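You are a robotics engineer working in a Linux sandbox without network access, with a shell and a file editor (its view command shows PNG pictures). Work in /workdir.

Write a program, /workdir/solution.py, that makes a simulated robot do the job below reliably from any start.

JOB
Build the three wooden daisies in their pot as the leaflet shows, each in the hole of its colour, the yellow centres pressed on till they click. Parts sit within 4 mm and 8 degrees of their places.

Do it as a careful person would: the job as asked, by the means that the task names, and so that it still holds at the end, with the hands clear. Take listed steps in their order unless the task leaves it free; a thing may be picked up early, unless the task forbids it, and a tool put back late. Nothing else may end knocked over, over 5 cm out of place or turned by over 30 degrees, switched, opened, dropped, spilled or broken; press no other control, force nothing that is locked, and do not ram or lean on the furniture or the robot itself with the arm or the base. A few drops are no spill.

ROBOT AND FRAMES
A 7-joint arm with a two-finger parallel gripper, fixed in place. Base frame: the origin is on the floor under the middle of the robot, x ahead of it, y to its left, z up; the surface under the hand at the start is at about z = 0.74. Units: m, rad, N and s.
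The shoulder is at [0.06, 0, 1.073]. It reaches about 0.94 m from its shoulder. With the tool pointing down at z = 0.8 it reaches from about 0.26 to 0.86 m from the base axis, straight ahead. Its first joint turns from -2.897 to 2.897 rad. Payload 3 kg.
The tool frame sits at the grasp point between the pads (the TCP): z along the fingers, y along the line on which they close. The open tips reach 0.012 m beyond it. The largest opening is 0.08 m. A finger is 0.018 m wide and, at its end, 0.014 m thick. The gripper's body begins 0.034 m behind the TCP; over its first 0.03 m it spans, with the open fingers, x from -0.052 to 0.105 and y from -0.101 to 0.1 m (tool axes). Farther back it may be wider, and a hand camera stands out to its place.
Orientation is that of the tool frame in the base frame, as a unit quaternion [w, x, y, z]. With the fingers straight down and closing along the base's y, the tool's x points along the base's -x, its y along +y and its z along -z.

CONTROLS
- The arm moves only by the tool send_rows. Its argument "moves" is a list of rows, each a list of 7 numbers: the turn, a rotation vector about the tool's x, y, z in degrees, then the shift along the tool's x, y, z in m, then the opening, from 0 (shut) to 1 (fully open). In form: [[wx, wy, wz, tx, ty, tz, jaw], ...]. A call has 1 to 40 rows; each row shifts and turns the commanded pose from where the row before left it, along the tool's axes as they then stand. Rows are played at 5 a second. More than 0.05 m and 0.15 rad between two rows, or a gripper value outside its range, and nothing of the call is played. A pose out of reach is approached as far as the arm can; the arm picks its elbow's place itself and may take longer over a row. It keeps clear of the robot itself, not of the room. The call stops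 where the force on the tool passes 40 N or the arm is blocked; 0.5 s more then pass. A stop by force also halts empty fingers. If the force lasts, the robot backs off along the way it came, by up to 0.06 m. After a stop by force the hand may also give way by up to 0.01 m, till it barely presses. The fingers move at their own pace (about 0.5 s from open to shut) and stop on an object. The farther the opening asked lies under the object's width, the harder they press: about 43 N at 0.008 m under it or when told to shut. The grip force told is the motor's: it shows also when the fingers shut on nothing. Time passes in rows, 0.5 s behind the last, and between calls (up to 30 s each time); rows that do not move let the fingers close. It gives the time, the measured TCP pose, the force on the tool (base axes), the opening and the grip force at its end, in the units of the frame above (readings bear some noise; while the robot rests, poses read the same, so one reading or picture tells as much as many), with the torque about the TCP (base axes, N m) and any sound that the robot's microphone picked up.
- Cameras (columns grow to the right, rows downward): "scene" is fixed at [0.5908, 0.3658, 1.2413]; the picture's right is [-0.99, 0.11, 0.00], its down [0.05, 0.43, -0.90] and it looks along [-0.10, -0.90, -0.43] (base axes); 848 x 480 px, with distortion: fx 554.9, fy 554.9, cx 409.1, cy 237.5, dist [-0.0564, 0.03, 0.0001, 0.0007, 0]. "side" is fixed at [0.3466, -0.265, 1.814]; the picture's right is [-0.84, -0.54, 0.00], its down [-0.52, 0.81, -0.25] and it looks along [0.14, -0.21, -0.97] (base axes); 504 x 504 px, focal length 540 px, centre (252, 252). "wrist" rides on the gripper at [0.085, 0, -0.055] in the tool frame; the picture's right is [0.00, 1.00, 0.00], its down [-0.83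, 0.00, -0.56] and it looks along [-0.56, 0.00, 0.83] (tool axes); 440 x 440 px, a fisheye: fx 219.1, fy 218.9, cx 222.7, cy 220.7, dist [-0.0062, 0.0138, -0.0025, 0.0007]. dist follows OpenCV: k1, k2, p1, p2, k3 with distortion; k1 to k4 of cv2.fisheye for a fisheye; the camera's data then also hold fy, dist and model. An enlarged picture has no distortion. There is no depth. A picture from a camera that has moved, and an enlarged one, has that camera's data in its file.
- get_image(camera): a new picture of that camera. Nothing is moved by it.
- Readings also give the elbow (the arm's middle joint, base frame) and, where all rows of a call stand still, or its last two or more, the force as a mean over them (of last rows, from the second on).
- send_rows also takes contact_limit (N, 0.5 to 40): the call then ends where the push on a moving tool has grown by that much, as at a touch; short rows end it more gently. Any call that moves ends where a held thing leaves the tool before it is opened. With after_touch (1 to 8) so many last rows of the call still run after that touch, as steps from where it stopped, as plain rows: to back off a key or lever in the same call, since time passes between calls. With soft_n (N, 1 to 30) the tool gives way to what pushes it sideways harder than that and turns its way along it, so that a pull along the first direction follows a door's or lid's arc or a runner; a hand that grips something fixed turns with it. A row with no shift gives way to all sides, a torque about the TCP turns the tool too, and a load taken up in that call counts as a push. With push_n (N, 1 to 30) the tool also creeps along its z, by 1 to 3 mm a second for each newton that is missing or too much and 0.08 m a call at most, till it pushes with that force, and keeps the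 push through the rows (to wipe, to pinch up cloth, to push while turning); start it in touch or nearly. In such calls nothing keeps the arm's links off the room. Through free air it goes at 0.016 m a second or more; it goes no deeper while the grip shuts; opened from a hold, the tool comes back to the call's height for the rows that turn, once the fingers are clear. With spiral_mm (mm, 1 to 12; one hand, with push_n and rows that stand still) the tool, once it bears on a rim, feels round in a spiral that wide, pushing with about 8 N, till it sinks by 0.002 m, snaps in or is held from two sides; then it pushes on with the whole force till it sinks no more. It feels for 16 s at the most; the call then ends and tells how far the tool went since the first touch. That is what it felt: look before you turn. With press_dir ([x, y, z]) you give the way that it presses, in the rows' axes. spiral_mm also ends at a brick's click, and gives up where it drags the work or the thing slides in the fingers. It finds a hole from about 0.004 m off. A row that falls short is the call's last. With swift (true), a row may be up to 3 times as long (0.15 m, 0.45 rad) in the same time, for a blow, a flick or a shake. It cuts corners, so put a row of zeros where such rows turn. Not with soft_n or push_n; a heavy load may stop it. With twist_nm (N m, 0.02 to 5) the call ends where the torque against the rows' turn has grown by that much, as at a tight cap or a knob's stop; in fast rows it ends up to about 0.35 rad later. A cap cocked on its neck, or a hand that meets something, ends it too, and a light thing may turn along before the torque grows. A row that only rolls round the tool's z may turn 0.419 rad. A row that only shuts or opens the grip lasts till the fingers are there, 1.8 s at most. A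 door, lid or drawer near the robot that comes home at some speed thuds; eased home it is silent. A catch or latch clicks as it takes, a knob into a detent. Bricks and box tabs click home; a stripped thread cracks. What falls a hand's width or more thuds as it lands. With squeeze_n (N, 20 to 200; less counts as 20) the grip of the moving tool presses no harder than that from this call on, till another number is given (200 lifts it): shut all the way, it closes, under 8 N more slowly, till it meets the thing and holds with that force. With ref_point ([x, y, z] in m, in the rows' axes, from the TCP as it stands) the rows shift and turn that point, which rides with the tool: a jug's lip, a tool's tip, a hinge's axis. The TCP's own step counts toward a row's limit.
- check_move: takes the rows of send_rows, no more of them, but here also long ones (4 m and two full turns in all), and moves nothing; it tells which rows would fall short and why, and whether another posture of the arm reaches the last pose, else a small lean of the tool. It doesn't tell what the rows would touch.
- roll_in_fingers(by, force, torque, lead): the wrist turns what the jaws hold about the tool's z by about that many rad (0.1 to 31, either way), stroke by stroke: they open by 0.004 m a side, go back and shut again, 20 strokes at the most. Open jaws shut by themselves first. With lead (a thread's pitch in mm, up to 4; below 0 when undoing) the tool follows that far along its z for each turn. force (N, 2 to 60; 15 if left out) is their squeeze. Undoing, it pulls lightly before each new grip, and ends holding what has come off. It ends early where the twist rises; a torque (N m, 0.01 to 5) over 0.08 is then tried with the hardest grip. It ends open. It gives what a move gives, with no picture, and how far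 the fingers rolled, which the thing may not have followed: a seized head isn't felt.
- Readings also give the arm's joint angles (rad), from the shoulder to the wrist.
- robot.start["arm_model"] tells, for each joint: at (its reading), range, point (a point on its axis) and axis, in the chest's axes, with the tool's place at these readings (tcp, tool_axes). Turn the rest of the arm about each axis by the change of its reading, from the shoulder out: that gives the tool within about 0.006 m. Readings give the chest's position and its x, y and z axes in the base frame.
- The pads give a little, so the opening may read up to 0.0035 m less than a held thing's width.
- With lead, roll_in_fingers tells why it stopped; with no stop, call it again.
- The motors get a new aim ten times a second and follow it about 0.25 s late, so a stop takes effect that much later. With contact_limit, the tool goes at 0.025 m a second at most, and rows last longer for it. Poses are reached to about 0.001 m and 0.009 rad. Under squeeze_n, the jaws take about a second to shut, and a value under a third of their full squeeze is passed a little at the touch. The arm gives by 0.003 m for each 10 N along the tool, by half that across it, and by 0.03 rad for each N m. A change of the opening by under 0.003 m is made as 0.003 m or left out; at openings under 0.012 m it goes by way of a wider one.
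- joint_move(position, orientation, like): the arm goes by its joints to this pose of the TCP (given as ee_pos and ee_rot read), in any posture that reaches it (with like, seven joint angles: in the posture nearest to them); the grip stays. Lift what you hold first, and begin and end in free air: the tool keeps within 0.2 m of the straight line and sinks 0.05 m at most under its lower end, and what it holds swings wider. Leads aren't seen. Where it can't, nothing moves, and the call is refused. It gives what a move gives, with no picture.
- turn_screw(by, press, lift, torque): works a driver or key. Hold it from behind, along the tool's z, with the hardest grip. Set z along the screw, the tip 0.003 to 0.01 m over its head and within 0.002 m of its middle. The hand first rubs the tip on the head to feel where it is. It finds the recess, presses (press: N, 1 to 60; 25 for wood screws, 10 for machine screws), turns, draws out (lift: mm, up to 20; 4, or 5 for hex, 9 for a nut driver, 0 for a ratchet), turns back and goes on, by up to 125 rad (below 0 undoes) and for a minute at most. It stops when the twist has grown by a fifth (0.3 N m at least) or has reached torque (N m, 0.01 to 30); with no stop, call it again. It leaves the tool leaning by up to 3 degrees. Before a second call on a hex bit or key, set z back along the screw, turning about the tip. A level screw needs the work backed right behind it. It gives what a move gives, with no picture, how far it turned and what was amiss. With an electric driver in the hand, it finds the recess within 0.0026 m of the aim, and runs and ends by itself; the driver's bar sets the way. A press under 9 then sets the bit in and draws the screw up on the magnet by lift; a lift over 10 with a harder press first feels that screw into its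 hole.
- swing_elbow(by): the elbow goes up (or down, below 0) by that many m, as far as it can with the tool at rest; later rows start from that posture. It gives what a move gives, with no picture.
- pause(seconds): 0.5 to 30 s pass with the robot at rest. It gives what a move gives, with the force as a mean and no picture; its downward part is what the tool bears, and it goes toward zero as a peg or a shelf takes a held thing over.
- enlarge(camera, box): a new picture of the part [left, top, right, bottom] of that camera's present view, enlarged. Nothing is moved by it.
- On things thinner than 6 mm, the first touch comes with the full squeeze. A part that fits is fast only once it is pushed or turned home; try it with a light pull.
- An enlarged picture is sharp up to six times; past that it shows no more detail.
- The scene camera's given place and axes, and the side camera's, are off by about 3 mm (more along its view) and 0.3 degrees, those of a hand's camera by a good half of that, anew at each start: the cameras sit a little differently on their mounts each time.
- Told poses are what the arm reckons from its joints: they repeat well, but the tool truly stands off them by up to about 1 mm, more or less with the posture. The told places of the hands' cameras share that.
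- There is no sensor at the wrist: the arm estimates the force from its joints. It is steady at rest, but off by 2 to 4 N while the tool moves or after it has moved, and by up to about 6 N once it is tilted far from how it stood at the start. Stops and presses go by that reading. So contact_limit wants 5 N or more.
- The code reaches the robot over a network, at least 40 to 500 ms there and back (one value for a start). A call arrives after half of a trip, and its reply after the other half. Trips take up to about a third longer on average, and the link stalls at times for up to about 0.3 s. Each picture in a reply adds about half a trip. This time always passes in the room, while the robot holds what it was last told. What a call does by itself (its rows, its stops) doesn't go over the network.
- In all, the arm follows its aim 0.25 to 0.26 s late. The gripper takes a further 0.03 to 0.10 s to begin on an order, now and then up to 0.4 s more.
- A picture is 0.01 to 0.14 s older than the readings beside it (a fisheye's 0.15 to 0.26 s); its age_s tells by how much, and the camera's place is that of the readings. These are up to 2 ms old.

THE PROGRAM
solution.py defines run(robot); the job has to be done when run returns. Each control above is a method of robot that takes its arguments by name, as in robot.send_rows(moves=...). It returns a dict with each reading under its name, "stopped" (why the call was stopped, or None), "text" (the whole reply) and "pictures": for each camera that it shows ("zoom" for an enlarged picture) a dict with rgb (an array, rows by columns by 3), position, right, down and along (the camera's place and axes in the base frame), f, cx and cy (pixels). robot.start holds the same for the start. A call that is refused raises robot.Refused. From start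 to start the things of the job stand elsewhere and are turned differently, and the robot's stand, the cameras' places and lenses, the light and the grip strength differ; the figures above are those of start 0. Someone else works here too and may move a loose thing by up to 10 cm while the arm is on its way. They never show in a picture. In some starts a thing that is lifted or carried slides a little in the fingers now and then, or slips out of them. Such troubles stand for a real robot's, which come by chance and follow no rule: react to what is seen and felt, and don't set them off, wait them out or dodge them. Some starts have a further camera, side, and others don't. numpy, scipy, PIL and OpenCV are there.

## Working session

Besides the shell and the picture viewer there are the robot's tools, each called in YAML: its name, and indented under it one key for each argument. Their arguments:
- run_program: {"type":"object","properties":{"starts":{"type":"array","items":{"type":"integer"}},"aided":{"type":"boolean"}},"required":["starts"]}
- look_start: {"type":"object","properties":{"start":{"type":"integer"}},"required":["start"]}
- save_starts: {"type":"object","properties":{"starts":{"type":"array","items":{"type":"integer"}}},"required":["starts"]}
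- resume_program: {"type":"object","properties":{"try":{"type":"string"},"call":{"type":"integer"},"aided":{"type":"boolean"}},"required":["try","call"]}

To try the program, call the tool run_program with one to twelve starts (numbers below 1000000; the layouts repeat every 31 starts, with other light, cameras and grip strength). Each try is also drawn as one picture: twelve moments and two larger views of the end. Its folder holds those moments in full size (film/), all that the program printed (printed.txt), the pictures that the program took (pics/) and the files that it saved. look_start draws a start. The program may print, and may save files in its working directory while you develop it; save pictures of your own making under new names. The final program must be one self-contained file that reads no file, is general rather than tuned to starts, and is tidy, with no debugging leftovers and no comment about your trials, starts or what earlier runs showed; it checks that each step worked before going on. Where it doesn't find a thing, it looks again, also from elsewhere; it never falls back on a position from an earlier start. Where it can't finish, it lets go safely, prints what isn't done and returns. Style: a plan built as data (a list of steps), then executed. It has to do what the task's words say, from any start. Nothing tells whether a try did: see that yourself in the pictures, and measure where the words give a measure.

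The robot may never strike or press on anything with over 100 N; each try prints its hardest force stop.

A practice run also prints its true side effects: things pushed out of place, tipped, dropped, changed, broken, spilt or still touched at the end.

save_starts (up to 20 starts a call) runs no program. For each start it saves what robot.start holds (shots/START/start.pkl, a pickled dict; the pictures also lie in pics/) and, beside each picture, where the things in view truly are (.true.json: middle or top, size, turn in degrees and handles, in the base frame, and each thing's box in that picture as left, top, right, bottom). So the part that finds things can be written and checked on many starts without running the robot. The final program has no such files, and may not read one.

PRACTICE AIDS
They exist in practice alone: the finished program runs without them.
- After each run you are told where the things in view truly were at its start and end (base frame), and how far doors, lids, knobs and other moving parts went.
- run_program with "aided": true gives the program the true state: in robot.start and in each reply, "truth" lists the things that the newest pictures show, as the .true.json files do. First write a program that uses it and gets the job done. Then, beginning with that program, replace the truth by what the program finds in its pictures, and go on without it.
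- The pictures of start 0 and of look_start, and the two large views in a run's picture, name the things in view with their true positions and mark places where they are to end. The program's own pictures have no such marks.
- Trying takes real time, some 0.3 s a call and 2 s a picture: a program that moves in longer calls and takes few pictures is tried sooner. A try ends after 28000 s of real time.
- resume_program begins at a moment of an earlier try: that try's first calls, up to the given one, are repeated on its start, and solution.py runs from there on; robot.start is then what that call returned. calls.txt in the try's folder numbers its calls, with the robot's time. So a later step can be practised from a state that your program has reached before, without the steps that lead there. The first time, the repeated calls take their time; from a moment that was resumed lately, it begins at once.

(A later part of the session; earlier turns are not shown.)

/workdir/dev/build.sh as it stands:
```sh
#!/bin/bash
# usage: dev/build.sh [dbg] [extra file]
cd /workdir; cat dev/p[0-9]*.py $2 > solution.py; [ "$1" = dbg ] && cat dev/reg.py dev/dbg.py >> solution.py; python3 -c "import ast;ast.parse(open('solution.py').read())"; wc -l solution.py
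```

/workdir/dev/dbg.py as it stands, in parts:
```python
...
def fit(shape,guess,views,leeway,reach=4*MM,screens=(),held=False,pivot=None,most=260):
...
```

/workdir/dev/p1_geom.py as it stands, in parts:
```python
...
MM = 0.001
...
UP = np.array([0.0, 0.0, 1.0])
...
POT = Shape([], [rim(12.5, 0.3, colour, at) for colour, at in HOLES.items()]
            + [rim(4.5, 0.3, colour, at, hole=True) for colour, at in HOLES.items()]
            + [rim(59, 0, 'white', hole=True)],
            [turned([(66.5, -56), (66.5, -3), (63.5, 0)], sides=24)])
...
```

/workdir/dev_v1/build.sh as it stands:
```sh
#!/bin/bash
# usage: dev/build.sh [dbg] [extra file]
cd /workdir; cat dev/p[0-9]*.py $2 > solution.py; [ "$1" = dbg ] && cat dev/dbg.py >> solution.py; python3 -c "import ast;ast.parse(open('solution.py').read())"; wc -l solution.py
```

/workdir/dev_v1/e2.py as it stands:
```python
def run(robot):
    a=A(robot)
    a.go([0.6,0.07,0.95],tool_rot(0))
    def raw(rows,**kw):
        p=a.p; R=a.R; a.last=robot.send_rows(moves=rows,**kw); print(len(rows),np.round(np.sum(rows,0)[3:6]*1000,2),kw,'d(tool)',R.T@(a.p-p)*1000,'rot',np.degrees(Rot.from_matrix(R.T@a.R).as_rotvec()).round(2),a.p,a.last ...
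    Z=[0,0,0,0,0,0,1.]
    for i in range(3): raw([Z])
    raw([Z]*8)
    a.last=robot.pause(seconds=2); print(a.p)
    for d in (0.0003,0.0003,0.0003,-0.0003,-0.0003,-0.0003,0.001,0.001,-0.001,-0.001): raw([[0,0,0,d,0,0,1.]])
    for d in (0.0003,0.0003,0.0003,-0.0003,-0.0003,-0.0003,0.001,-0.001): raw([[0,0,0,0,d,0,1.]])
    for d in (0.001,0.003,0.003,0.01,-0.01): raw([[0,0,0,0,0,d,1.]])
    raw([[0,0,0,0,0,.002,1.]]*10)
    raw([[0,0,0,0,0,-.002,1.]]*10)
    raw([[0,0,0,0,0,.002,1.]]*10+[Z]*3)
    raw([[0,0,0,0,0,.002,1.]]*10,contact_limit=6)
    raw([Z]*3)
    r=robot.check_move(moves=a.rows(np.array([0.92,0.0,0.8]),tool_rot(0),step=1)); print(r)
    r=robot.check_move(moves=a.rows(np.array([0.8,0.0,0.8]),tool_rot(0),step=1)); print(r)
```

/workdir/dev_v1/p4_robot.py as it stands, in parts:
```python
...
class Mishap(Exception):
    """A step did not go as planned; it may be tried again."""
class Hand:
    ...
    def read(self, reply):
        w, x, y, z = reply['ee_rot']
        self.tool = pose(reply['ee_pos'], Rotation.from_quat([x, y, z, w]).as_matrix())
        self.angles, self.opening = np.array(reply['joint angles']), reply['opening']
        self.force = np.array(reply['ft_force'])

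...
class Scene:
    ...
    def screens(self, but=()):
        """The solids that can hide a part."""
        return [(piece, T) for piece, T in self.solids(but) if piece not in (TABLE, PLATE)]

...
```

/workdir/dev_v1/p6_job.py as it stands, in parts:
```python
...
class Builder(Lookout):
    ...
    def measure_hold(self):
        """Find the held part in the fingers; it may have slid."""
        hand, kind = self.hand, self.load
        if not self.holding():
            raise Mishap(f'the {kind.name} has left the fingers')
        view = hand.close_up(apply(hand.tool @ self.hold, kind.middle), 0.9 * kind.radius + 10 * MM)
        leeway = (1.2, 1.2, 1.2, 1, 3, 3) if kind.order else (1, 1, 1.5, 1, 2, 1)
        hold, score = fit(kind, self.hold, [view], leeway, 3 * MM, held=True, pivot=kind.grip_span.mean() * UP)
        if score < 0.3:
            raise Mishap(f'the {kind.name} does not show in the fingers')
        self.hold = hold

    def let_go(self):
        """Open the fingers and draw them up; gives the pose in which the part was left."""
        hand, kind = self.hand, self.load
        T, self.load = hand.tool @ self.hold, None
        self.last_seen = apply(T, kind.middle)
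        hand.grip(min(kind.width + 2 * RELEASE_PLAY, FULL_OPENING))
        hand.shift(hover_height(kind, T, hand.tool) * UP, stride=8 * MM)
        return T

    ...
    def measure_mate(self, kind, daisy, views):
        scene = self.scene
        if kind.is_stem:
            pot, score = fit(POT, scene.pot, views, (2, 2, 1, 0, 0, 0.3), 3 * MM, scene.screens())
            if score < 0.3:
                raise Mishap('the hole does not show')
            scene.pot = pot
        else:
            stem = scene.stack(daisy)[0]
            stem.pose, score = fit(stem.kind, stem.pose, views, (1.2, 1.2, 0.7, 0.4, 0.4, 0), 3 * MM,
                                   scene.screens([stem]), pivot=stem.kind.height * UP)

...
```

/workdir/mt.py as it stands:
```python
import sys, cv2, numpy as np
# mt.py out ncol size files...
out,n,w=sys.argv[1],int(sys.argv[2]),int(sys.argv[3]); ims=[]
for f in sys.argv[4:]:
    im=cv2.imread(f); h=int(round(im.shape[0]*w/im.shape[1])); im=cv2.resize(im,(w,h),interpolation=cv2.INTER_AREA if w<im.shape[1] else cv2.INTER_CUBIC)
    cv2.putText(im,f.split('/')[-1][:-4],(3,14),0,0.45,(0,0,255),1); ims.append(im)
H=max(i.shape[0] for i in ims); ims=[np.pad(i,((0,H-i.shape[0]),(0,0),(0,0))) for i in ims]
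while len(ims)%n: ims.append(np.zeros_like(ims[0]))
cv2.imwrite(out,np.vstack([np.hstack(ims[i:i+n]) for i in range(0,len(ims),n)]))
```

```bash
cd /workdir && python3 - <<'EOF'
s=open('dev/p6_job.py').read()
old=s[s.index("        leeway = (1.2, 1.2, 1.2, 1, 3, 3)"):s.index("    def let_go")]
s=s.replace(old,"""        leeway = (1.2, 1.2, 1.2, 1, 3, 3) if kind.order else (0.7, 1, 1.5, 1, 0.5, 1)
        hold, score = fit(kind, self.hold, [view], leeway, 2.5 * MM, held=True, pivot=kind.grip_span.mean() * UP)
        if score < 0.3:
            raise Mishap(f'the {kind.name} does not show in the fingers')
        self.hold = hold

""")
s=s.replace("3 * MM, scene.screens())\n            if score < 0.3:\n                raise Mishap('the hole","3 * MM,\n                             [solid for solid in scene.screens() if solid[0] not in POT.bulk])\n            if score < 0.3:\n                raise Mishap('the hole")
open('dev/p6_job.py','w').write(s)
EOF
dev/build.sh dbg
```

```text
1775 solution.py
```

run_program:
  starts: [4]
  aided: true

```text
start 4: the program ran to its end; ended at 519 s after 446 calls; force stops 0; side effects: dai centre0 is still touched; picture: runs/013_start4/film.png
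truly, at the start (base frame, m): short stem middle [0.75, 0.22, 0.804], turned -90.0 degrees; leaf sleeve middle [0.789, 0.095, 0.762], turned 12.0 degrees; large blue bloom middle [0.76, 0.014, 0.756], turned -37.0 degrees; medium stem middle [0.75, 0.29, 0.818], turned -90.0 degrees; leaf sleeve middle [0.694, 0.243, 0.762], turned -82.0 degrees; large pink bloom middle [0.656, -0.301, 0.756], turned -119.0 degrees; small white bloom middle [0.635, -0.09, 0.759], turned -90.0 degrees; long stem middle [0.75, 0.36, 0.833], turned -90.0 degrees; leaf sleeve middle [0.799, 0.353, 0.762], turned -24.0 degrees; large white bloom middle [0.754, -0.177, 0.756], turned 138.0 degrees; small pink bloom middle [0.635, -0.175, 0.759], turned -90.0 degrees; daisy centre middle [0.54, 0.22, 0.756], turned -90.0 degrees; daisy centre middle [0.497, 0.306, 0.756], turned -154.0 degrees; daisy centre middle [0.561, 0.435, 0.756], turned -84.0 degrees; daisy pot middle [0.63, 0.07, 0.777], turned -90.0 degrees; daisy work board middle [0.65, 0.07, 0.756], turned -90.0 degrees
truly, at the end (base frame, m): short stem middle [0.61, 0.036, 0.832], turned -105.0 degrees; leaf sleeve middle [0.669, 0.07, 0.818], turned 29.0 degrees; large blue bloom middle [0.609, 0.036, 0.867], turned 18.0 degrees; medium stem middle [0.61, 0.106, 0.846], turned -105.0 degrees; leaf sleeve middle [0.61, 0.035, 0.818], turned -90.0 degrees; large pink bloom middle [0.61, 0.106, 0.887], turned -126.0 degrees; small white bloom middle [0.61, 0.106, 0.898], turned -135.0 degrees; long stem middle [0.67, 0.07, 0.861], turned -120.0 degrees; leaf sleeve middle [0.61, 0.105, 0.818], turned -31.0 degrees; large white bloom middle [0.671, 0.07, 0.917], turned 162.0 degrees; small pink bloom middle [0.67, 0.07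, 0.928], turned -90.0 degrees; daisy centre middle [0.609, 0.105, 0.966], turned -133.0 degrees; daisy centre middle [0.497, 0.306, 0.756], turned -154.0 degrees; daisy centre middle [0.61, 0.036, 0.882], turned 8.0 degrees; daisy pot middle [0.63, 0.07, 0.777], turned -90.0 degrees; daisy work board middle [0.65, 0.07, 0.756], turned -90.0 degrees
mount the yellow centre of the pink daisy: the yellow centre does not show in the fingers
mount the yellow centre of the pink daisy: the yellow centre does not show in the fingers
mount the yellow centre of the pink daisy: the yellow centre does not show in the fingers
mount the yellow centre of the pink daisy: the yellow centre does not show in the fingers
mount the yellow centre of the pink daisy: the yellow centre does not show in the fingers
mount the yellow centre of the pink daisy: the yellow centre does not show in the fingers
Not done: mount the yellow centre of the pink daisy; press the yellow centre of the pink daisy; mount the yellow centre of the white daisy; press the yellow centre of the white daisy; withdraw
```

View /workdir/runs/013_start4/film.png

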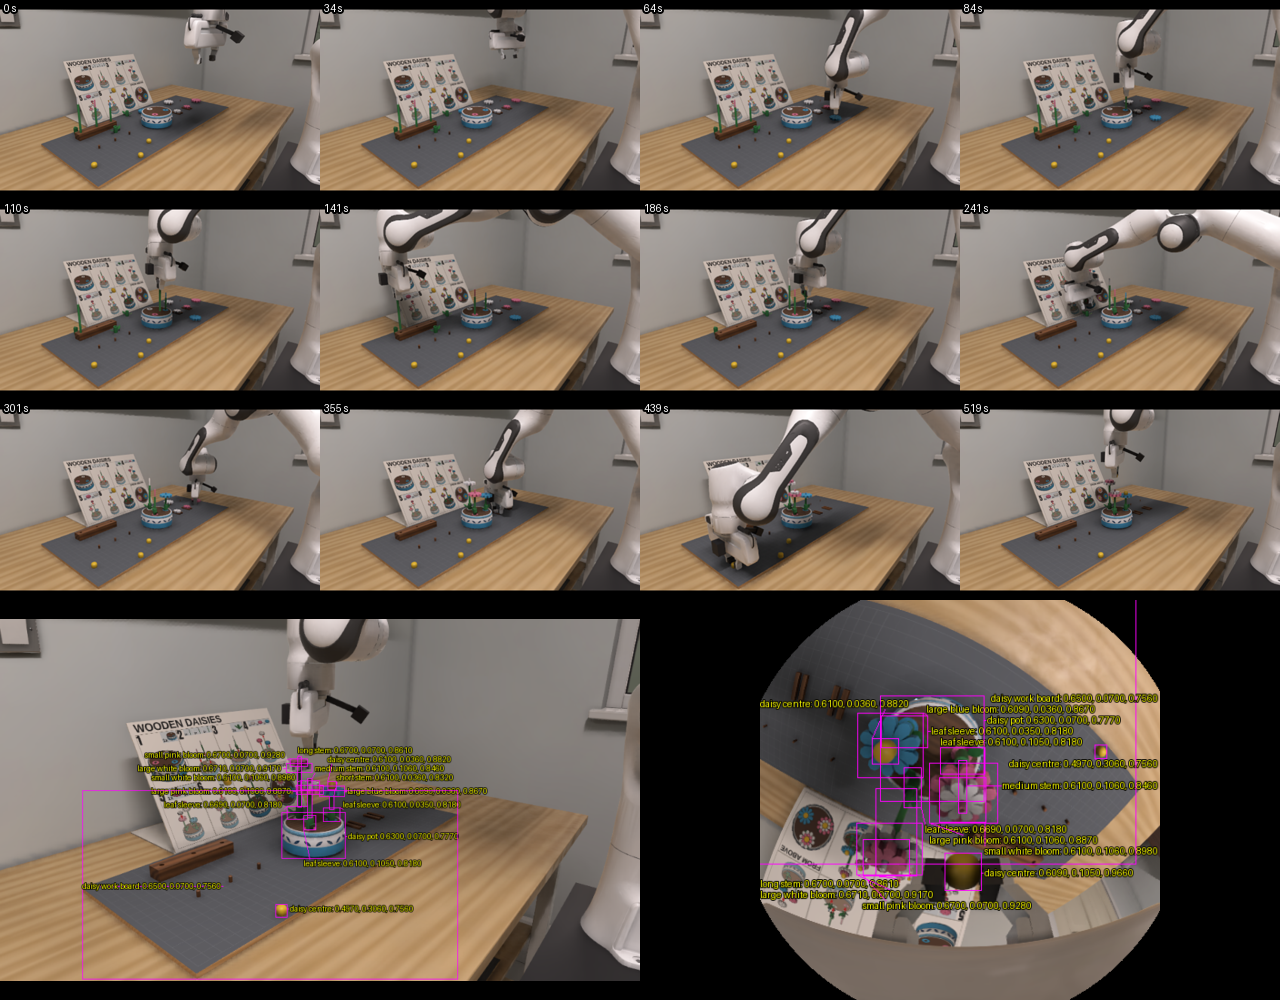

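```bash
cd /workdir && awk '/STEP mount the white stem/,0' runs/013_start4/log.txt | grep -v "route to\|squeeze_n\|rows .* {} " | sed 's/np.float64//g; s/ q \[.*\]//; s/contact_limit/cl/' | cut -c1-215
```

```text
[  143 c125] === STEP mount the white stem of the white daisy
[  147 c125]  choices white stem [-291.55  100.43   83.95] 4 [((0.0), 0, False), ((0.0), 0, False), ((0.0), 0, False), ((0.0), 0, False)] 3.9s
[  150 c128]   fit#50 look_again white stem n=1 score 0.64 [749.4 360.4 752.4] lean 0.4 spin 0.0 moved [ 0.3   0.33 -0.38] [ 0.41 -0.2   0.  ] err [-0.7  -0.12 -0.57] (true yaw -90.0 tilt 0)
[  153 c130]     rows 11 {'cl': 6} -> [749.8 359.6 886.9] F [0.1, 0.1, -0.2] open 0.0189 0.1  
[  154 c133]     rows 2 {'cl': 6} -> [749.  359.4 881.8] F [-0.7, 0.0, 0.5] open 0.0189 0.2  
[  159 c136]   fit#51 measure_hold white stem held n=1 score 0.55 [  0.04  -0.39 129.57] moved [ 0.19 -0.78  0.2 ] [-0.32 -0.27 -0.06] err [-0.48  0.01  0.06] (true yaw -90.0 tilt 0)
[  166 c140]   fit#52 measure_mate POT n=2 score 0.81 [629.5  70.3 805.1] lean 0.0 spin -90.3 moved [ 0.3  -0.12  0.33] [-0.   -0.    0.34] 
[  166 c141]   fit#53 measure_hold white stem held n=1 score 0.55 [ -0.29  -0.35 129.81] moved [-0.33  0.04  0.23] [-0.01  0.01 -0.06] err [ 0.43 -0.19 -0.95] (true yaw -120.0 tilt 0)
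[  167 c142]     rows 3 {'cl': 6} -> [668.3  70.  937.5] F [0.9, -1.2, 0.1] open 0.0068 37.9  
[  172 c146]     rows 10 {'cl': 6} -> [669.3  69.8 910.4] F [0.1, -0.7, 0.1] open 0.0068 37.9  
[  172 c146] PRINT   reached [-0.31  0.54 -0.47] of 0.0
[  178 c149]   fit#54 confirm white stem n=1 score 0.61 [669.7  70.  780.8] lean 0.2 spin -90.3 moved [ 0.22 -0.13 -0.23] [0.15 0.16 0.  ] err [ 0.49 -0.23 -0.17] (true yaw -120.0 tilt 0)
[  178 c149] === STEP mount the leaf sleeve of the blue daisy
[  180 c149]  choices leaf sleeve [-26.7  138.56  13.12] 4 [((1.2), -15, False), ((1.2), -15, False), ((1.3), -15, False), ((1.4), -15, False)] 2.2s
[  185 c149]  choices leaf sleeve [-174.52   43.85   12.77] 7 [((0.4), 0, False), ((0.5), 0, False), ((0.6), 7, False), ((0.6), 7, False)] 4.3s
[  189 c149]  choices leaf sleeve [-284.41  149.14   12.94] 4 [((0.9), 15, False), ((0.9), 15, False), ((1.0), -15, False), ((1.0), -15, False)] 4.6s
[  196 c152]   fit#55 refit leaf sleeve n=1 score 0.59 [694.  243.4 748.2] lean 0.4 spin 98.0 moved [ 1.19  0.29 -0.4 ] [-0.38 -0.09  0.09] err [-0.12  0.32 -0.77] (true yaw -82.0 tilt 0)
[  196 c152]   fit#56 refit leaf sleeve n=1 score 0.57 [693.8 243.1 748.4] lean 0.0 spin 98.0 moved [-0.13 -0.26 -0.42] [-0.    0.   -0.03] err [-0.16  0.09 -0.55] (true yaw -82.0 tilt 0)
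[  198 c154]     rows 6 {'cl': 6} -> [693.9 243.3 774. ] F [-0.4, 0.0, 0.7] open 0.0258 0.1  
[  198 c155]     rows 1 {'cl': 6} -> [693.9 243.2 771.3] F [-0.4, -0.2, 0.9] open 0.0258 0.1  
[  204 c158]   fit#57 measure_hold leaf sleeve held n=1 score 0.59 [-0.31 -0.04 22.23] moved [-0.55  0.09 -0.33] [ 0.18 -0.59 -0.48] err [-0.18  0.02 -0.68] (true yaw -82.0 tilt 0)
[  212 c162]   fit#58 measure_mate blue stem n=2 score 0.55 [609.6  36.1 780.4] lean 0.3 spin -90.2 moved [-0.09  0.34  0.86] [-0.15 -0.03 -0.  ] err [-0.51 -0.08 -0.62] (true yaw -105.0 tilt 0)
[  212 c163]   fit#59 measure_hold leaf sleeve held n=1 score 0.57 [-0.31 -0.01 22.23] moved [0.   0.03 0.01] [ 0.06  0.08 -0.08] err [-0.1   0.55 -0.96] (true yaw -90.0 tilt 0)
[  213 c164]     rows 3 {'cl': 6} -> [609.6  36.  907.8] F [0.4, 0.0, 0.8] open 0.0151 36.8  
[  215 c165]     rows 6 {'cl': 6} -> [609.8  35.1 884.7] F [-0.3, 0.2, 1.0] open 0.0151 36.8  
[  222 c173]     rows 11 {'cl': 6} -> [609.   36.1 853.5] F [-1.1, -0.3, 1.1] open 0.0151 36.9  
[  222 c173] PRINT   reached [-0.48 -0.37 26.89] of 27.8
[  227 c176]   fit#60 confirm leaf sleeve n=1 score 0.58 [609.3  35.5 804.4] lean 0.1 spin -90.4 moved [-0.27 -0.53  0.06] [ 0.   -0.16 -0.06] err [ 0.26  0.48 -0.56] (true yaw -90.0 tilt 0)
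[  227 c176] === STEP mount the leaf sleeve of the pink daisy
[  229 c176]  choices leaf sleeve [-26.7  138.56  13.12] 4 [((1.1), -15, False), ((1.1), -15, False), ((1.2), -15, False), ((1.3), -15, False)] 2.1s
[  233 c176]  choices leaf sleeve [-284.41  149.14   12.94] 6 [((0.9), -15, False), ((0.9), -15, False), ((1.0), 15, False), ((1.0), 15, False)] 4.2s
[  240 c179]   fit#61 refit leaf sleeve n=1 score 0.57 [799.1 352.6 748.6] lean 0.9 spin 156.3 moved [ 1.06 -0.43 -0.23] [ 0.39 -0.85 -0.23] err [ 0.27 -0.4  -0.43] (true yaw -24.0 tilt 0)
[  240 c179]   fit#62 refit leaf sleeve n=1 score 0.55 [799.6 352.5 748.9] lean 0.0 spin 156.4 moved [ 0.52 -0.09 -0.  ] [ 0.   -0.    0.01] err [ 0.57 -0.5  -0.14] (true yaw -24.0 tilt 0)
[  241 c181]     rows 6 {'cl': 6} -> [799.4 353.4 774.6] F [-0.3, -1.1, 0.2] open 0.027 0.0  
[  242 c183]     rows 2 {'cl': 6} -> [798.5 352.8 770. ] F [-0.3, -0.8, 0.0] open 0.027 0.1  
[  249 c186]   fit#63 measure_hold leaf sleeve held n=1 score 0.68 [-5.83 -0.05 22.  ] moved [-1.05 -0.22  0.16] [-0.72 -0.01  0.07] err [-0.3  -0.08 -1.21] (true yaw -24.0 tilt 1)
[  256 c190]   fit#64 measure_mate pink stem n=2 score 0.47 [609.9 105.5 780.3] lean 0.2 spin -90.6 moved [ 0.37 -0.03  0.21] [-0.08  0.03  0.  ] err [ 0.08 -0.55 -0.7 ] (true yaw -105.0 tilt 0)
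[  257 c191]   fit#65 measure_hold leaf sleeve held n=1 score 0.71 [-5.88 -0.11 22.05] moved [-0.05 -0.06  0.06] [-0.15 -0.03 -0.01] err [ 0.09 -0.06 -0.28] (true yaw -30.0 tilt 0)
[  259 c192]     rows 4 {'cl': 6} -> [610.1 105.3 936.1] F [0.2, 0.4, 0.0] open 0.0148 33.0  
[  261 c193]     rows 8 {'cl': 6} -> [610.5 105.  905. ] F [-0.2, -0.8, -0.2] open 0.0148 33.1  
[  267 c197]     rows 8 {'cl': 6} -> [610.3 104.8 881.3] F [-0.1, -0.1, 0.3] open 0.0148 33.3  
[  267 c197] PRINT   reached [ 0.34 -0.56 54.18] of 55.2
[  270 c200]   fit#66 confirm leaf sleeve n=1 score 0.48 [610.2 104.9 805.2] lean 0.7 spin -30.6 moved [ 0.22 -0.57  0.85] [ 0.05  0.55 -0.25] err [ 0.32 -0.16  0.15] (true yaw -31.0 tilt 0)
[  270 c200] === STEP mount the leaf sleeve of the white daisy
[  272 c200]  choices leaf sleeve [-26.7  138.56  13.12] 4 [((1.0), -15, False), ((1.1), -15, False), ((1.1), -15, False), ((1.2), -15, False)] 2.2s
[  278 c203]   fit#67 refit leaf sleeve n=1 score 0.65 [788.1  95.3 748.7] lean 0.3 spin -168.1 moved [ 0.56  0.01 -0.25] [ 0.32  0.05 -0.18] err [-0.88  0.39 -0.27] (true yaw 12.0 tilt 0)
[  278 c203]   fit#68 refit leaf sleeve n=1 score 0.64 [788.1  95.4 748.8] lean 0.0 spin -168.1 moved [-0.07  0.09 -0.09] [ 0.  0. -0.] err [-0.92  0.41 -0.22] (true yaw 12.0 tilt 0)
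[  280 c205]     rows 6 {'cl': 6} -> [789.4  95.9 774.9] F [0.1, -1.0, 0.0] open 0.0269 0.1  
[  281 c208]     rows 1 {'cl': 6} -> [789.2  95.6 771.2] F [-0.4, -0.6, 0.4] open 0.0269 0.0  
[  285 c211]   fit#69 measure_hold leaf sleeve held n=1 score 0.62 [-5.58 -0.1  21.1 ] moved [-0.7  -0.09 -0.3 ] [ 0.17 -0.21 -0.41] err [-0.22 -0.06 -0.59] (true yaw 11.0 tilt 0)
[  291 c215]   fit#70 measure_mate white stem n=2 score 0.62 [669.3  70.4 780.6] lean 0.1 spin -90.3 moved [-0.36  0.43 -0.19] [-0.11 -0.07 -0.  ] err [-0.71  0.29 -0.36] (true yaw -120.0 tilt 0)
[  292 c216]   fit#71 measure_hold leaf sleeve held n=1 score 0.68 [-5.69  0.01 21.16] moved [-0.11  0.12  0.06] [-0.27  0.11  0.03] err [ 0.03 -0.51 -0.17] (true yaw 29.0 tilt 0)
[  294 c217]     rows 4 {'cl': 6} -> [669.3  70.3 965.9] F [-0.7, -0.1, 0.2] open 0.0151 29.3  
[  296 c218]     rows 8 {'cl': 6} -> [668.8  69.8 934.1] F [-0.4, -0.9, 0.8] open 0.0151 29.3  
[  307 c227]     rows 8 {'cl': 6} -> [668.7  70.8 911.4] F [-0.2, -0.8, 1.3] open 0.0151 29.5  
[  307 c227] PRINT   reached [-0.35  0.83 84.85] of 86.2
[  310 c230]   fit#72 confirm leaf sleeve n=1 score 0.54 [668.3  69.4 804.3] lean 0.0 spin 29.2 moved [-1.04 -1.03 -0.3 ] [-0.08  0.05 -0.44] err [-0.73 -0.64 -0.66] (true yaw 29.0 tilt 0)
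[  310 c230] === STEP mount the large blue bloom of the blue daisy
[  311 c230]  choices large blue bloom [ 140.38 -125.39    6.59] 4 [((0.9), 0, False), ((0.9), 0, False), ((0.9), 0, False), ((1.1), -7, False)] 1.5s
[  315 c233]   fit#73 refit large blue bloom n=1 score 0.71 [523.7 -71.7 748.1] lean 0.1 spin 60.6 moved [ 0.    0.22 -0.32] [-0.04  0.11 -0.01] err [-0.25  0.29 -0.87] (true yaw -11.0 tilt 0)
[  315 c233]   fit#74 refit large blue bloom n=1 score 0.70 [523.7 -71.7 748.2] lean 0.0 spin 60.6 moved [-0.08 -0.01 -0.63] [0.   0.   0.04] err [-0.33  0.27 -0.77] (true yaw -11.0 tilt 0)
[  317 c235]     rows 6 {'cl': 6} -> [523.7 -70.9 768.1] F [-0.5, -0.8, 0.6] open 0.0612 0.0  
[  317 c237]     rows 1 {'cl': 6} -> [524.  -71.4 764. ] F [-1.2, -0.9, 0.7] open 0.0612 0.0  
[  321 c240]   fit#75 measure_hold large blue bloom held n=1 score 0.60 [-0.    0.07 15.75] moved [-0.56  0.06  0.09] [ 0.26 -0.06  0.02] err [-0.31  0.53 -0.27] (true yaw -11.0 tilt 0)
[  328 c244]   fit#76 measure_mate blue stem n=2 score 0.53 [608.7  35.2 781.6] lean 0.1 spin -90.2 moved [-0.92 -0.95  1.22] [-0.27 -0.18 -0.  ] err [-1.18 -0.88  0.59] (true yaw -105.0 tilt 0)
[  328 c245]   fit#77 measure_hold large blue bloom held n=1 score 0.61 [-0.18  0.12 15.88] moved [-0.18  0.06  0.13] [0.09 0.07 0.14] err [ 0.24  0.19 -0.41] (true yaw 18.0 tilt 1)
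[  330 c246]     rows 3 {'cl': 6} -> [608.5  35.5 902.4] F [0.2, 0.0, 0.4] open 0.0505 33.8  
[  336 c249]     rows 9 {'cl': 6} -> [608.8  34.9 876. ] F [0.3, -0.1, -0.3] open 0.0505 34.1  
[  336 c249] PRINT   reached [-0.01  0.04 -0.47] of 0.0
[  339 c252]   fit#78 confirm large blue bloom n=1 score 0.63 [609.   35.  858.6] lean 0.2 spin -90.2 moved [ 0.11 -0.05 -2.03] [-0.   -0.12  0.13] err [ 0.02  0.06 -1.44] (true yaw 18.0 tilt 0)
[  339 c252] === STEP mount the large pink bloom of the pink daisy
[  341 c252]  choices large pink bloom [369.01   5.94   7.01] 4 [((0.7), 0, False), ((0.8), 0, False), ((0.8), 0, False), ((0.8), -7, False)] 1.3s
[  345 c255]   fit#79 refit large pink bloom n=1 score 0.72 [ 655.9 -300.6  748.3] lean 0.1 spin -11.4 moved [ 0.69 -0.08 -0.58] [-0.07 -0.03 -0.06] err [-0.1   0.44 -0.7 ] (true yaw -119.0 tilt 0)
[  345 c255]   fit#80 refit large pink bloom n=1 score 0.72 [ 655.8 -300.6  748.4] lean 0.0 spin -11.3 moved [-0.07 -0.01 -0.48] [-0.    0.    0.03] err [-0.17  0.41 -0.62] (true yaw -119.0 tilt 0)
[  346 c257]     rows 6 {'cl': 6} -> [ 655.9 -300.7  766.9] F [0.3, 0.2, 0.3] open 0.0626 0.1  
[  347 c258]     rows 2 {'cl': 6} -> [ 655.9 -301.   763.2] F [0.6, 0.2, 1.2] open 0.0626 0.0  
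[  354 c261]   fit#81 measure_hold large pink bloom held n=1 score 0.60 [-0.37 -0.01 14.95] moved [-1.17  0.06  0.24] [-0.08  0.1   0.03] err [ 0.07 -0.31 -0.41] (true yaw -119.0 tilt 0)
[  362 c265]   fit#82 measure_mate pink stem n=2 score 0.65 [610.  105.8 780.5] lean 0.3 spin -90.6 moved [0.08 0.33 0.21] [0.34 0.11 0.  ] err [-0.23 -0.35 -0.49] (true yaw -105.0 tilt 0)
[  363 c266]   fit#83 measure_hold large pink bloom held n=1 score 0.62 [-0.56  0.   15.1 ] moved [-0.19  0.01  0.15] [-0.03  0.04 -0.02] err [ 0.11  0.45 -0.89] (true yaw -126.0 tilt 0)
[  365 c267]     rows 4 {'cl': 6} -> [609.3 105.2 928.5] F [-0.2, -0.9, 0.3] open 0.0507 34.1  
[  373 c271]     rows 12 {'cl': 6} -> [609.4 105.7 894.2] F [0.1, -0.1, 1.9] open 0.0507 34.4  
[  373 c271] PRINT   reached [-0.46  0.4  -0.41] of 0.0
[  377 c274]   fit#84 confirm large pink bloom n=1 score 0.65 [609.8 105.1 878.6] lean 0.5 spin -89.8 moved [ 0.16 -0.42 -0.95] [-0.64  0.04  0.54] err [-0.12  0.11 -1.44] (true yaw -126.0 tilt 0)
[  377 c274] === STEP mount the large white bloom of the white daisy
[  378 c274]  choices large white bloom [244.94 103.7    7.18] 4 [((0.7), 0, False), ((0.7), 0, False), ((0.8), -7, False), ((0.8), 7, False)] 1.5s
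[  383 c277]   fit#85 refit large white bloom n=1 score 0.72 [ 753.7 -176.5  748. ] lean 0.1 spin -5.7 moved [ 0.76 -0.16 -1.  ] [-0.05  0.03 -0.04] err [-0.34  0.49 -0.96] (true yaw 138.0 tilt 0)
[  383 c277]   fit#86 refit large white bloom n=1 score 0.72 [ 753.6 -176.6  748.1] lean 0.0 spin -5.7 moved [-0.07 -0.04 -0.72] [-0.    0.    0.01] err [-0.41  0.45 -0.85] (true yaw 138.0 tilt 0)
[  385 c279]     rows 6 {'cl': 6} -> [ 753.6 -176.6  766.9] F [-0.3, 0.1, 0.5] open 0.0626 0.0  
[  385 c280]     rows 2 {'cl': 6} -> [ 753.6 -176.5  762.9] F [-0.7, -0.1, 0.5] open 0.0626 0.0  
[  392 c283]   fit#87 measure_hold large white bloom held n=1 score 0.56 [-0.13 -0.04 14.88] moved [-0.13 -0.05  0.13] [-0.1  -0.08 -0.03] err [ 0.04 -0.55 -0.66] (true yaw 138.0 tilt 0)
[  402 c287]   fit#88 measure_mate white stem n=2 score 0.66 [671.1  71.9 778.6] lean 0.4 spin -90.3 moved [ 1.78  1.49 -2.  ] [0.25 0.18 0.  ] err [ 0.72  1.54 -2.36] (true yaw -120.0 tilt 0)
[  403 c288]   fit#89 measure_hold large white bloom held n=1 score 0.53 [-0.26 -0.01 14.98] moved [-0.13  0.03  0.1 ] [-0.05  0.1   0.11] err [-0.31  0.61 -1.23] (true yaw 162.0 tilt 1)
[  404 c289]     rows 4 {'cl': 6} -> [670.   70.9 956.9] F [0.5, -1.2, 0.0] open 0.0507 33.8  
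[  413 c290]     rows 12 {'cl': 6} -> [670.2  70.9 923.9] F [-0.5, -0.6, 4.2] open 0.0507 34.0  
[  413 c290] PRINT   reached [ 0.15 -0.07  1.28] of 0.0
[  417 c293]   fit#90 confirm large white bloom n=1 score 0.55 [670.2  70.7 909.1] lean 0.2 spin -90.1 moved [-0.3  -0.62  1.45] [-0.41 -0.11  0.23] err [-0.81  0.67 -0.91] (true yaw 162.0 tilt 0)
[  417 c293] === STEP mount the small white bloom of the pink daisy
[  418 c293]  choices small white bloom [158.21 -15.16  10.23] 7 [((2.3), 0, False), ((2.4), 0, False), ((2.6), 0, False), ((2.9), 0, False)] 0.6s
[  421 c296]   fit#91 refit small white bloom n=1 score 0.74 [634.6 -89.7 754.5] lean 0.1 spin 0.1 moved [ 0.64  0.05 -0.57] [-0.04 -0.09  0.03] err [-0.38  0.35 -0.47] (true yaw -90.0 tilt 0)
[  421 c296]   fit#92 refit small white bloom n=1 score 0.73 [634.6 -89.7 754.6] lean 0.0 spin 0.1 moved [-0.04 -0.06 -0.27] [-0.   -0.    0.04] err [-0.41  0.29 -0.4 ] (true yaw -90.0 tilt 0)
[  423 c298]     rows 6 {'cl': 6} -> [635.1 -89.8 774.1] F [-0.2, -0.3, 1.5] open 0.0435 0.1  
[  424 c302]     rows 1 {'cl': 6} -> [635.2 -90.1 769.6] F [-0.3, -0.7, 0.7] open 0.0435 0.0  
[  431 c305]   fit#93 measure_hold small white bloom held n=1 score 0.59 [-0.33  0.   14.96] moved [-0.27  0.01  0.56] [-0.18  0.14 -0.07] err [-0.47 -0.24 -1.03] (true yaw -90.0 tilt 0)
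[  438 c309]   fit#94 measure_mate pink stem n=2 score 0.12 [610.4 105.8 780.1] lean 0.3 spin -90.6 moved [ 0.38 -0.01 -0.39] [ 0.    0.01 -0.  ] err [ 0.15 -0.36 -0.89] (true yaw -105.0 tilt 0)
[  438 c310]   fit#95 measure_hold small white bloom held n=1 score 0.54 [-0.44  0.02 15.08] moved [-0.11  0.02  0.12] [-0.17  0.13 -0.1 ] err [ 0.58 -0.46 -0.87] (true yaw -135.0 tilt 1)
[  440 c311]     rows 4 {'cl': 6} -> [609.  105.4 927.6] F [-0.5, 0.2, 1.6] open 0.0326 34.2  
[  450 c320]     rows 7 {'cl': 6} -> [609.3 105.4 908.1] F [0.0, -0.5, 2.4] open 0.0326 33.7  
[  450 c320] PRINT   reached [-0.2  -0.12 -0.09] of 0.0
[  456 c323]   fit#96 confirm small white bloom n=1 score 0.67 [609.  105.  893.7] lean 0.1 spin -90.3 moved [-0.98 -0.51  0.63] [-0.14 -0.18  0.01] err [-1.   -1.02 -0.26] (true yaw -135.0 tilt 0)
[  456 c323] === STEP mount the small pink bloom of the white daisy
[  458 c323]  choices small pink bloom [243.16 -15.01  10.17] 7 [((5.3), 0, True), ((5.3), 7, True), ((5.3), 0, True), ((5.3), 0, True)] 1.4s
[  462 c326]   fit#97 refit small pink bloom n=1 score 0.76 [ 634.8 -174.5  754.1] lean 0.1 spin 0.1 moved [ 0.63  0.18 -0.9 ] [-0.08  0.04  0.04] err [-0.17  0.53 -0.86] (true yaw -90.0 tilt 0)
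[  462 c326]   fit#98 refit small pink bloom n=1 score 0.75 [ 634.8 -174.5  754.2] lean 0.0 spin 0.1 moved [-0.08 -0.02 -0.63] [-0.    0.    0.02] err [-0.25  0.5  -0.77] (true yaw -90.0 tilt 0)
[  463 c328]     rows 6 {'cl': 6} -> [ 634.9 -174.   773.3] F [0.8, 0.1, 0.0] open 0.0445 0.1  
[  467 c337]     rows 2 {'cl': 6} -> [ 634.9 -174.6  768.1] F [0.9, -0.8, 0.9] open 0.0445 0.1  
[  471 c340]   fit#99 measure_hold small pink bloom held n=1 score 0.63 [-0.11  0.   14.02] moved [-0.44 -0.01 -0.15] [-0.25  0.26 -0.23] err [-0.2   0.56 -0.71] (true yaw -90.0 tilt 0)
[  476 c342]     rows 5 {'cl': 6} -> [ 526.8 -190.4  766.9] F [-0.1, 0.1, 0.8] open 0.033 34.0  
[  478 c345]   fit#100 refit small pink bloom n=1 score 0.76 [ 523.  -192.1  747.6] lean 0.1 spin 0.0 moved [-1.06 -0.52 -1.23] [-0.07  0.09  0.05] err [-1.02 -0.07 -1.36] (true yaw -90.0 tilt 0)
[  478 c345]   fit#101 refit small pink bloom n=1 score 0.76 [ 522.8 -192.1  747.9] lean 0.0 spin 0.1 moved [-0.16 -0.06 -0.93] [-0.    0.    0.01] err [-1.18 -0.14 -1.07] (true yaw -90.0 tilt 0)
[  478 c345]  choices small pink bloom [ 260.57 -126.39    3.07] 7 [((3.3), 0, False), ((3.3), 0, False), ((3.3), 0, False), ((3.4), 0, False)] 0.4s
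[  480 c348]   fit#102 refit small pink bloom n=1 score 0.73 [ 523.3 -191.4  748.4] lean 0.0 spin 0.1 moved [0.46 0.7  0.43] [0.01 0.   0.02] err [-0.72  0.56 -0.64] (true yaw -90.0 tilt 0)
[  480 c348]   fit#103 refit small pink bloom n=1 score 0.73 [ 523.2 -191.5  748.5] lean 0.0 spin 0.1 moved [-0.09 -0.04 -0.4 ] [-0.  0. -0.] err [-0.81  0.52 -0.54] (true yaw -90.0 tilt 0)
[  482 c350]     rows 5 {'cl': 6} -> [ 523.4 -191.8  767.6] F [0.1, -0.2, 1.6] open 0.0449 0.0  
[  482 c351]     rows 1 {'cl': 6} -> [ 523.3 -191.4  764.5] F [0.3, -0.4, 1.0] open 0.0449 0.0  
[  485 c354]   fit#104 measure_hold small pink bloom held n=1 score 0.65 [-0.17 -0.01 16.37] moved [-0.36 -0.02  0.44] [-0.07 -0.01 -0.25] err [ 0.62  0.54 -0.8 ] (true yaw -90.0 tilt 0)
[  491 c358]   fit#105 measure_mate white stem n=2 score 0.49 [670.3  71.5 776.8] lean 0.6 spin -90.3 moved [-0.79 -0.44 -1.81] [-0.01  0.24 -0.  ] err [-0.06  0.78 -4.17] (true yaw -120.0 tilt 0)
[  491 c359]   fit#106 measure_hold small pink bloom held n=1 score 0.70 [-0.43  0.02 16.57] moved [-0.26  0.03  0.2 ] [-0.08  0.5   0.08] err [ 0.07 -0.16 -0.81] (true yaw -90.0 tilt 1)
[  492 c360]     rows 4 {'cl': 6} -> [668.8  69.3 956.8] F [-0.6, 0.8, 0.4] open 0.0326 33.5  
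[  501 c364]     rows 8 {'cl': 6} -> [669.4  69.8 939.4] F [-0.8, 0.0, 1.0] open 0.0326 33.8 stopped in row 8: the force on the tool changed by as much as was asked; the commanded pose now lies on the row's line, as
[  501 c364] PRINT   reached [0.05 0.3  3.  ] of 0.0
[  505 c367]   fit#107 confirm small pink bloom n=1 score 0.61 [669.8  70.3 923.1] lean 0.3 spin -90.1 moved [0.15 0.05 3.25] [-0.57 -0.55  0.25] err [-0.19  0.27 -0.92] (true yaw -90.0 tilt 0)
[  505 c367] === STEP mount the yellow centre of the blue daisy
[  507 c367]  choices yellow centre [-237.29 -153.65    6.95] 8 [((2.1), 7, False), ((2.3), 15, False), ((2.4), -7, False), ((2.5), -15, False)] 2.0s
[  511 c367]  choices yellow centre [-151.37 -109.62    7.52] 4 [((1.6), 0, False), ((1.6), 0, False), ((1.6), 0, False), ((1.7), -7, False)] 3.7s
[  514 c367]  choices yellow centre [-366.27  -88.71    7.44] 4 [((1.6), 0, False), ((1.6), 0, False), ((1.6), 0, False), ((1.6), 0, False)] 3.1s
[  520 c370]   fit#108 refit yellow centre n=1 score 0.60 [560.7 434.8 748. ] lean 0.9 spin 0.6 moved [ 0.63  0.1  -0.83] [-0.71 -0.51  0.61] err [-0.35 -0.07 -0.53] (true yaw -84.0 tilt 0)
[  520 c370]   fit#109 refit yellow centre n=1 score 0.59 [560.7 434.7 748.2] lean 0.0 spin -1.8 moved [-0.06 -0.15 -0.67] [-0.   -0.   -2.43] err [-0.34 -0.31 -0.3 ] (true yaw -84.0 tilt 0)
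[  522 c372]     rows 6 {'cl': 6} -> [560.1 434.9 766.4] F [-1.0, -0.5, 0.4] open 0.0275 0.1  
[  523 c375]     rows 1 {'cl': 6} -> [560.2 435.1 763.1] F [-0.6, -0.5, 0.4] open 0.0275 0.1  
[  527 c378]   fit#110 measure_hold yellow centre held n=1 score 0.44 [-1.23 -0.03 14.85] moved [-1.16 -0.01  0.14] [-0.26  0.02  0.  ] err [-0.07  0.57 -0.52] (true yaw -84.0 tilt 0)
[  536 c382]   fit#111 measure_mate blue stem n=2 score 0.21 [609.8  35.  780.9] lean 0.2 spin -90.2 moved [ 1.08 -0.2  -0.74] [-0.01 -0.02 -0.  ] err [-0.1  -1.06 -0.15] (true yaw -105.0 tilt 0)
[  537 c383]   fit#112 measure_hold yellow centre held n=1 score 0.39 [-1.36 -0.   14.96] moved [-0.13  0.02  0.12] [-0.11  0.02  0.02] err [-1.94 -0.19 -1.43] (true yaw 8.0 tilt 0)
[  539 c384]     rows 4 {'cl': 6} -> [611.4  35.2 900.8] F [-0.4, -0.5, 0.4] open 0.0168 29.7  
[  547 c389]     rows 4 {'cl': 6} -> [611.9  34.8 889.3] F [0.0, -0.3, -0.1] open 0.0168 29.8  
[  547 c389] PRINT   reached [0.17 0.32 0.51] of 2.0
[  551 c392]   fit#113 confirm yellow centre n=1 score 0.26 [608.7  35.3 875. ] lean 0.1 spin -92.4 moved [-1.28  0.38  1.17] [ 0.16  0.04 -2.06] err [-0.28  0.28 -0.48] (true yaw 8.0 tilt 1)
[  551 c392] === STEP press the yellow centre of the blue daisy
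[  553 c395]     rows 3 {'cl': 6} -> [608.6  35.6 904.9] F [1.0, -0.8, 0.0] open 0.0 33.3  
[  555 c397] PRINT   press [608.8  35.6 902.7] [ 1.3 -0.8  0.6] 0
[  563 c398] PRINT   press [609.2  35.2 902.1] [ 1.4 -0.8  5.8] 0
[  569 c399] PRINT   press [610.   35.4 901.9] [ 0.9 -0.6  8.8] 0
[  575 c400] PRINT   press [610.8  35.3 900.6] [ 0.5 -0.5 12.8] 1
[  580 c401] === STEP mount the yellow centre of the pink daisy
[  583 c401]  choices yellow centre [-237.29 -153.65    6.95] 8 [((2.5), 7, False), ((2.5), -7, False), ((2.7), -15, False), ((2.7), 15, False)] 2.6s
[  587 c401]  choices yellow centre [-151.37 -109.62    7.52] 7 [((1.7), 0, False), ((1.7), 0, False), ((1.7), 0, False), ((1.8), 0, False)] 4.2s
[  595 c404]   fit#114 refit yellow centre n=1 score 0.60 [539.7 220.3 748.1] lean 1.5 spin -1.0 moved [ 0.39  0.48 -0.77] [-1.19 -0.89 -1.05] err [-0.4   0.45 -0.39] (true yaw -90.0 tilt 0)
[  595 c404]   fit#115 refit yellow centre n=1 score 0.58 [539.6 220.2 748.3] lean 0.0 spin -2.1 moved [-0.15 -0.07 -0.55] [-0.   -0.   -1.03] err [-0.43  0.22 -0.18] (true yaw -90.0 tilt 0)
[  597 c406]     rows 6 {'cl': 6} -> [539.6 220.7 767. ] F [0.3, -0.8, 0.7] open 0.0281 0.1  
[  597 c407]     rows 2 {'cl': 6} -> [539.2 220.6 762.8] F [-0.2, -1.0, 1.3] open 0.0281 0.1  
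[  601 c410]   fit#116 measure_hold yellow centre held n=1 score 0.36 [-0.53  0.06 14.57] moved [-0.76  0.04  0.19] [-0.14 -0.03 -0.04] err [ 0.26  0.79 -1.36] (true yaw -90.0 tilt 0)
[  609 c414]   fit#117 measure_mate pink stem n=2 score 0.57 [609.  106.4 780.4] lean 0.5 spin -90.6 moved [-1.38  0.57  0.29] [-0.42  0.23 -0.  ] err [-0.76 -0.07 -0.6 ] (true yaw -105.0 tilt 0)
[  610 c415]   fit#118 measure_hold yellow centre held n=1 score 0.16 [-0.75  0.02 14.74] moved [-0.22 -0.04  0.17] [-0.06 -0.2  -0.01] err [ 0.3   0.25 -1.22] (true yaw -133.0 tilt 1)
[  610 c415] PRINT mount the yellow centre of the pink daisy: the yellow centre does not show in the fingers
[  616 c420]   fit#119 measure_mate pink stem n=2 score 0.56 [609.8 106.1 780. ] lean 0.3 spin -90.6 moved [ 0.84 -0.3  -0.36] [ 0.27 -0.12  0.  ] err [-0.23 -0.23 -0.95] (true yaw -105.0 tilt 0)
[  617 c421]   fit#120 measure_hold yellow centre held n=1 score 0.20 [-0.67  0.01 14.68] moved [-0.15 -0.05  0.11] [-0.09 -0.36 -0.04] err [ 0.15  0.67 -0.51] (true yaw -133.0 tilt 1)
[  617 c421] PRINT mount the yellow centre of the pink daisy: the yellow centre does not show in the fingers
[  622 c426]   fit#121 measure_mate pink stem n=2 score 0.39 [610.9 105.9 779.4] lean 0.3 spin -90.6 moved [ 1.04 -0.21 -0.69] [ 0.24 -0.12  0.  ] err [ 0.54 -0.3  -1.65] (true yaw -105.0 tilt 0)
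[  623 c427]   fit#122 measure_hold yellow centre held n=1 score 0.15 [-0.83  0.86 14.98] moved [-0.3   0.8   0.41] [-0.05  0.06 -0.02] err [ 0.4   0.59 -1.48] (true yaw -133.0 tilt 0)
[  623 c427] PRINT mount the yellow centre of the pink daisy: the yellow centre does not show in the fingers
[  630 c432]   fit#123 measure_mate pink stem n=2 score 0.53 [609.6 105.8 779.8] lean 0.3 spin -90.6 moved [-1.24 -0.05  0.42] [-0.16  0.05 -0.  ] err [-0.52 -0.41 -1.23] (true yaw -105.0 tilt 0)
[  630 c433]   fit#124 measure_hold yellow centre held n=1 score 0.13 [-0.72  0.9  15.29] moved [-0.19  0.84  0.72] [-0.09 -0.02  0.04] err [ 0.11  0.66 -1.4 ] (true yaw -133.0 tilt 0)
[  630 c433] PRINT mount the yellow centre of the pink daisy: the yellow centre does not show in the fingers
[  636 c438]   fit#125 measure_mate pink stem n=2 score 0.56 [609.7 105.6 780.5] lean 0.2 spin -90.6 moved [ 0.06 -0.2   0.73] [-0.02 -0.   -0.  ] err [-0.44 -0.6  -0.5 ] (true yaw -105.0 tilt 0)
[  637 c439]   fit#126 measure_hold yellow centre held n=1 score 0.19 [-0.85  0.85 16.07] moved [-0.32  0.8   1.5 ] [-0.    0.02 -0.02] err [ 0.33  1.6  -2.66] (true yaw -133.0 tilt 0)
[  637 c439] PRINT mount the yellow centre of the pink daisy: the yellow centre does not show in the fingers
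[  643 c444]   fit#127 measure_mate pink stem n=2 score 0.59 [609.9 105.9 780.3] lean 0.3 spin -90.6 moved [ 0.21  0.27 -0.2 ] [ 0.03 -0.01  0.  ] err [-0.26 -0.32 -0.7 ] (true yaw -105.0 tilt 0)
[  643 c445]   fit#128 measure_hold yellow centre held n=1 score 0.14 [-0.79  0.76 14.95] moved [-0.26  0.71  0.38] [-0.08 -0.04 -0.01] err [ 0.43  0.77 -1.35] (true yaw -133.0 tilt 0)
[  643 c445] PRINT mount the yellow centre of the pink daisy: the yellow centre does not show in the fingers
[  645 c446] PRINT Not done: mount the yellow centre of the pink daisy; press the yellow centre of the pink daisy; mount the yellow centre of the white daisy; press the yellow centre of the white daisy; withdraw
```

```bash
cd /workdir && R=runs/013_start4/fits; python3 mt.py pics/a.png 4 440 $R/110.jpg $R/112.jpg $R/116.jpg $R/118.jpg $R/113.jpg $R/059.jpg $R/077.jpg $R/095.jpg; python3 mt.py pics/b.png 2 880 $R/058.jpg $R/076.jpg $R/088.jpg $R/094.jpg $R/105.jpg $R/111.jpg $R/117.jpg $R/082.jpg
```

```text
(no output)
```

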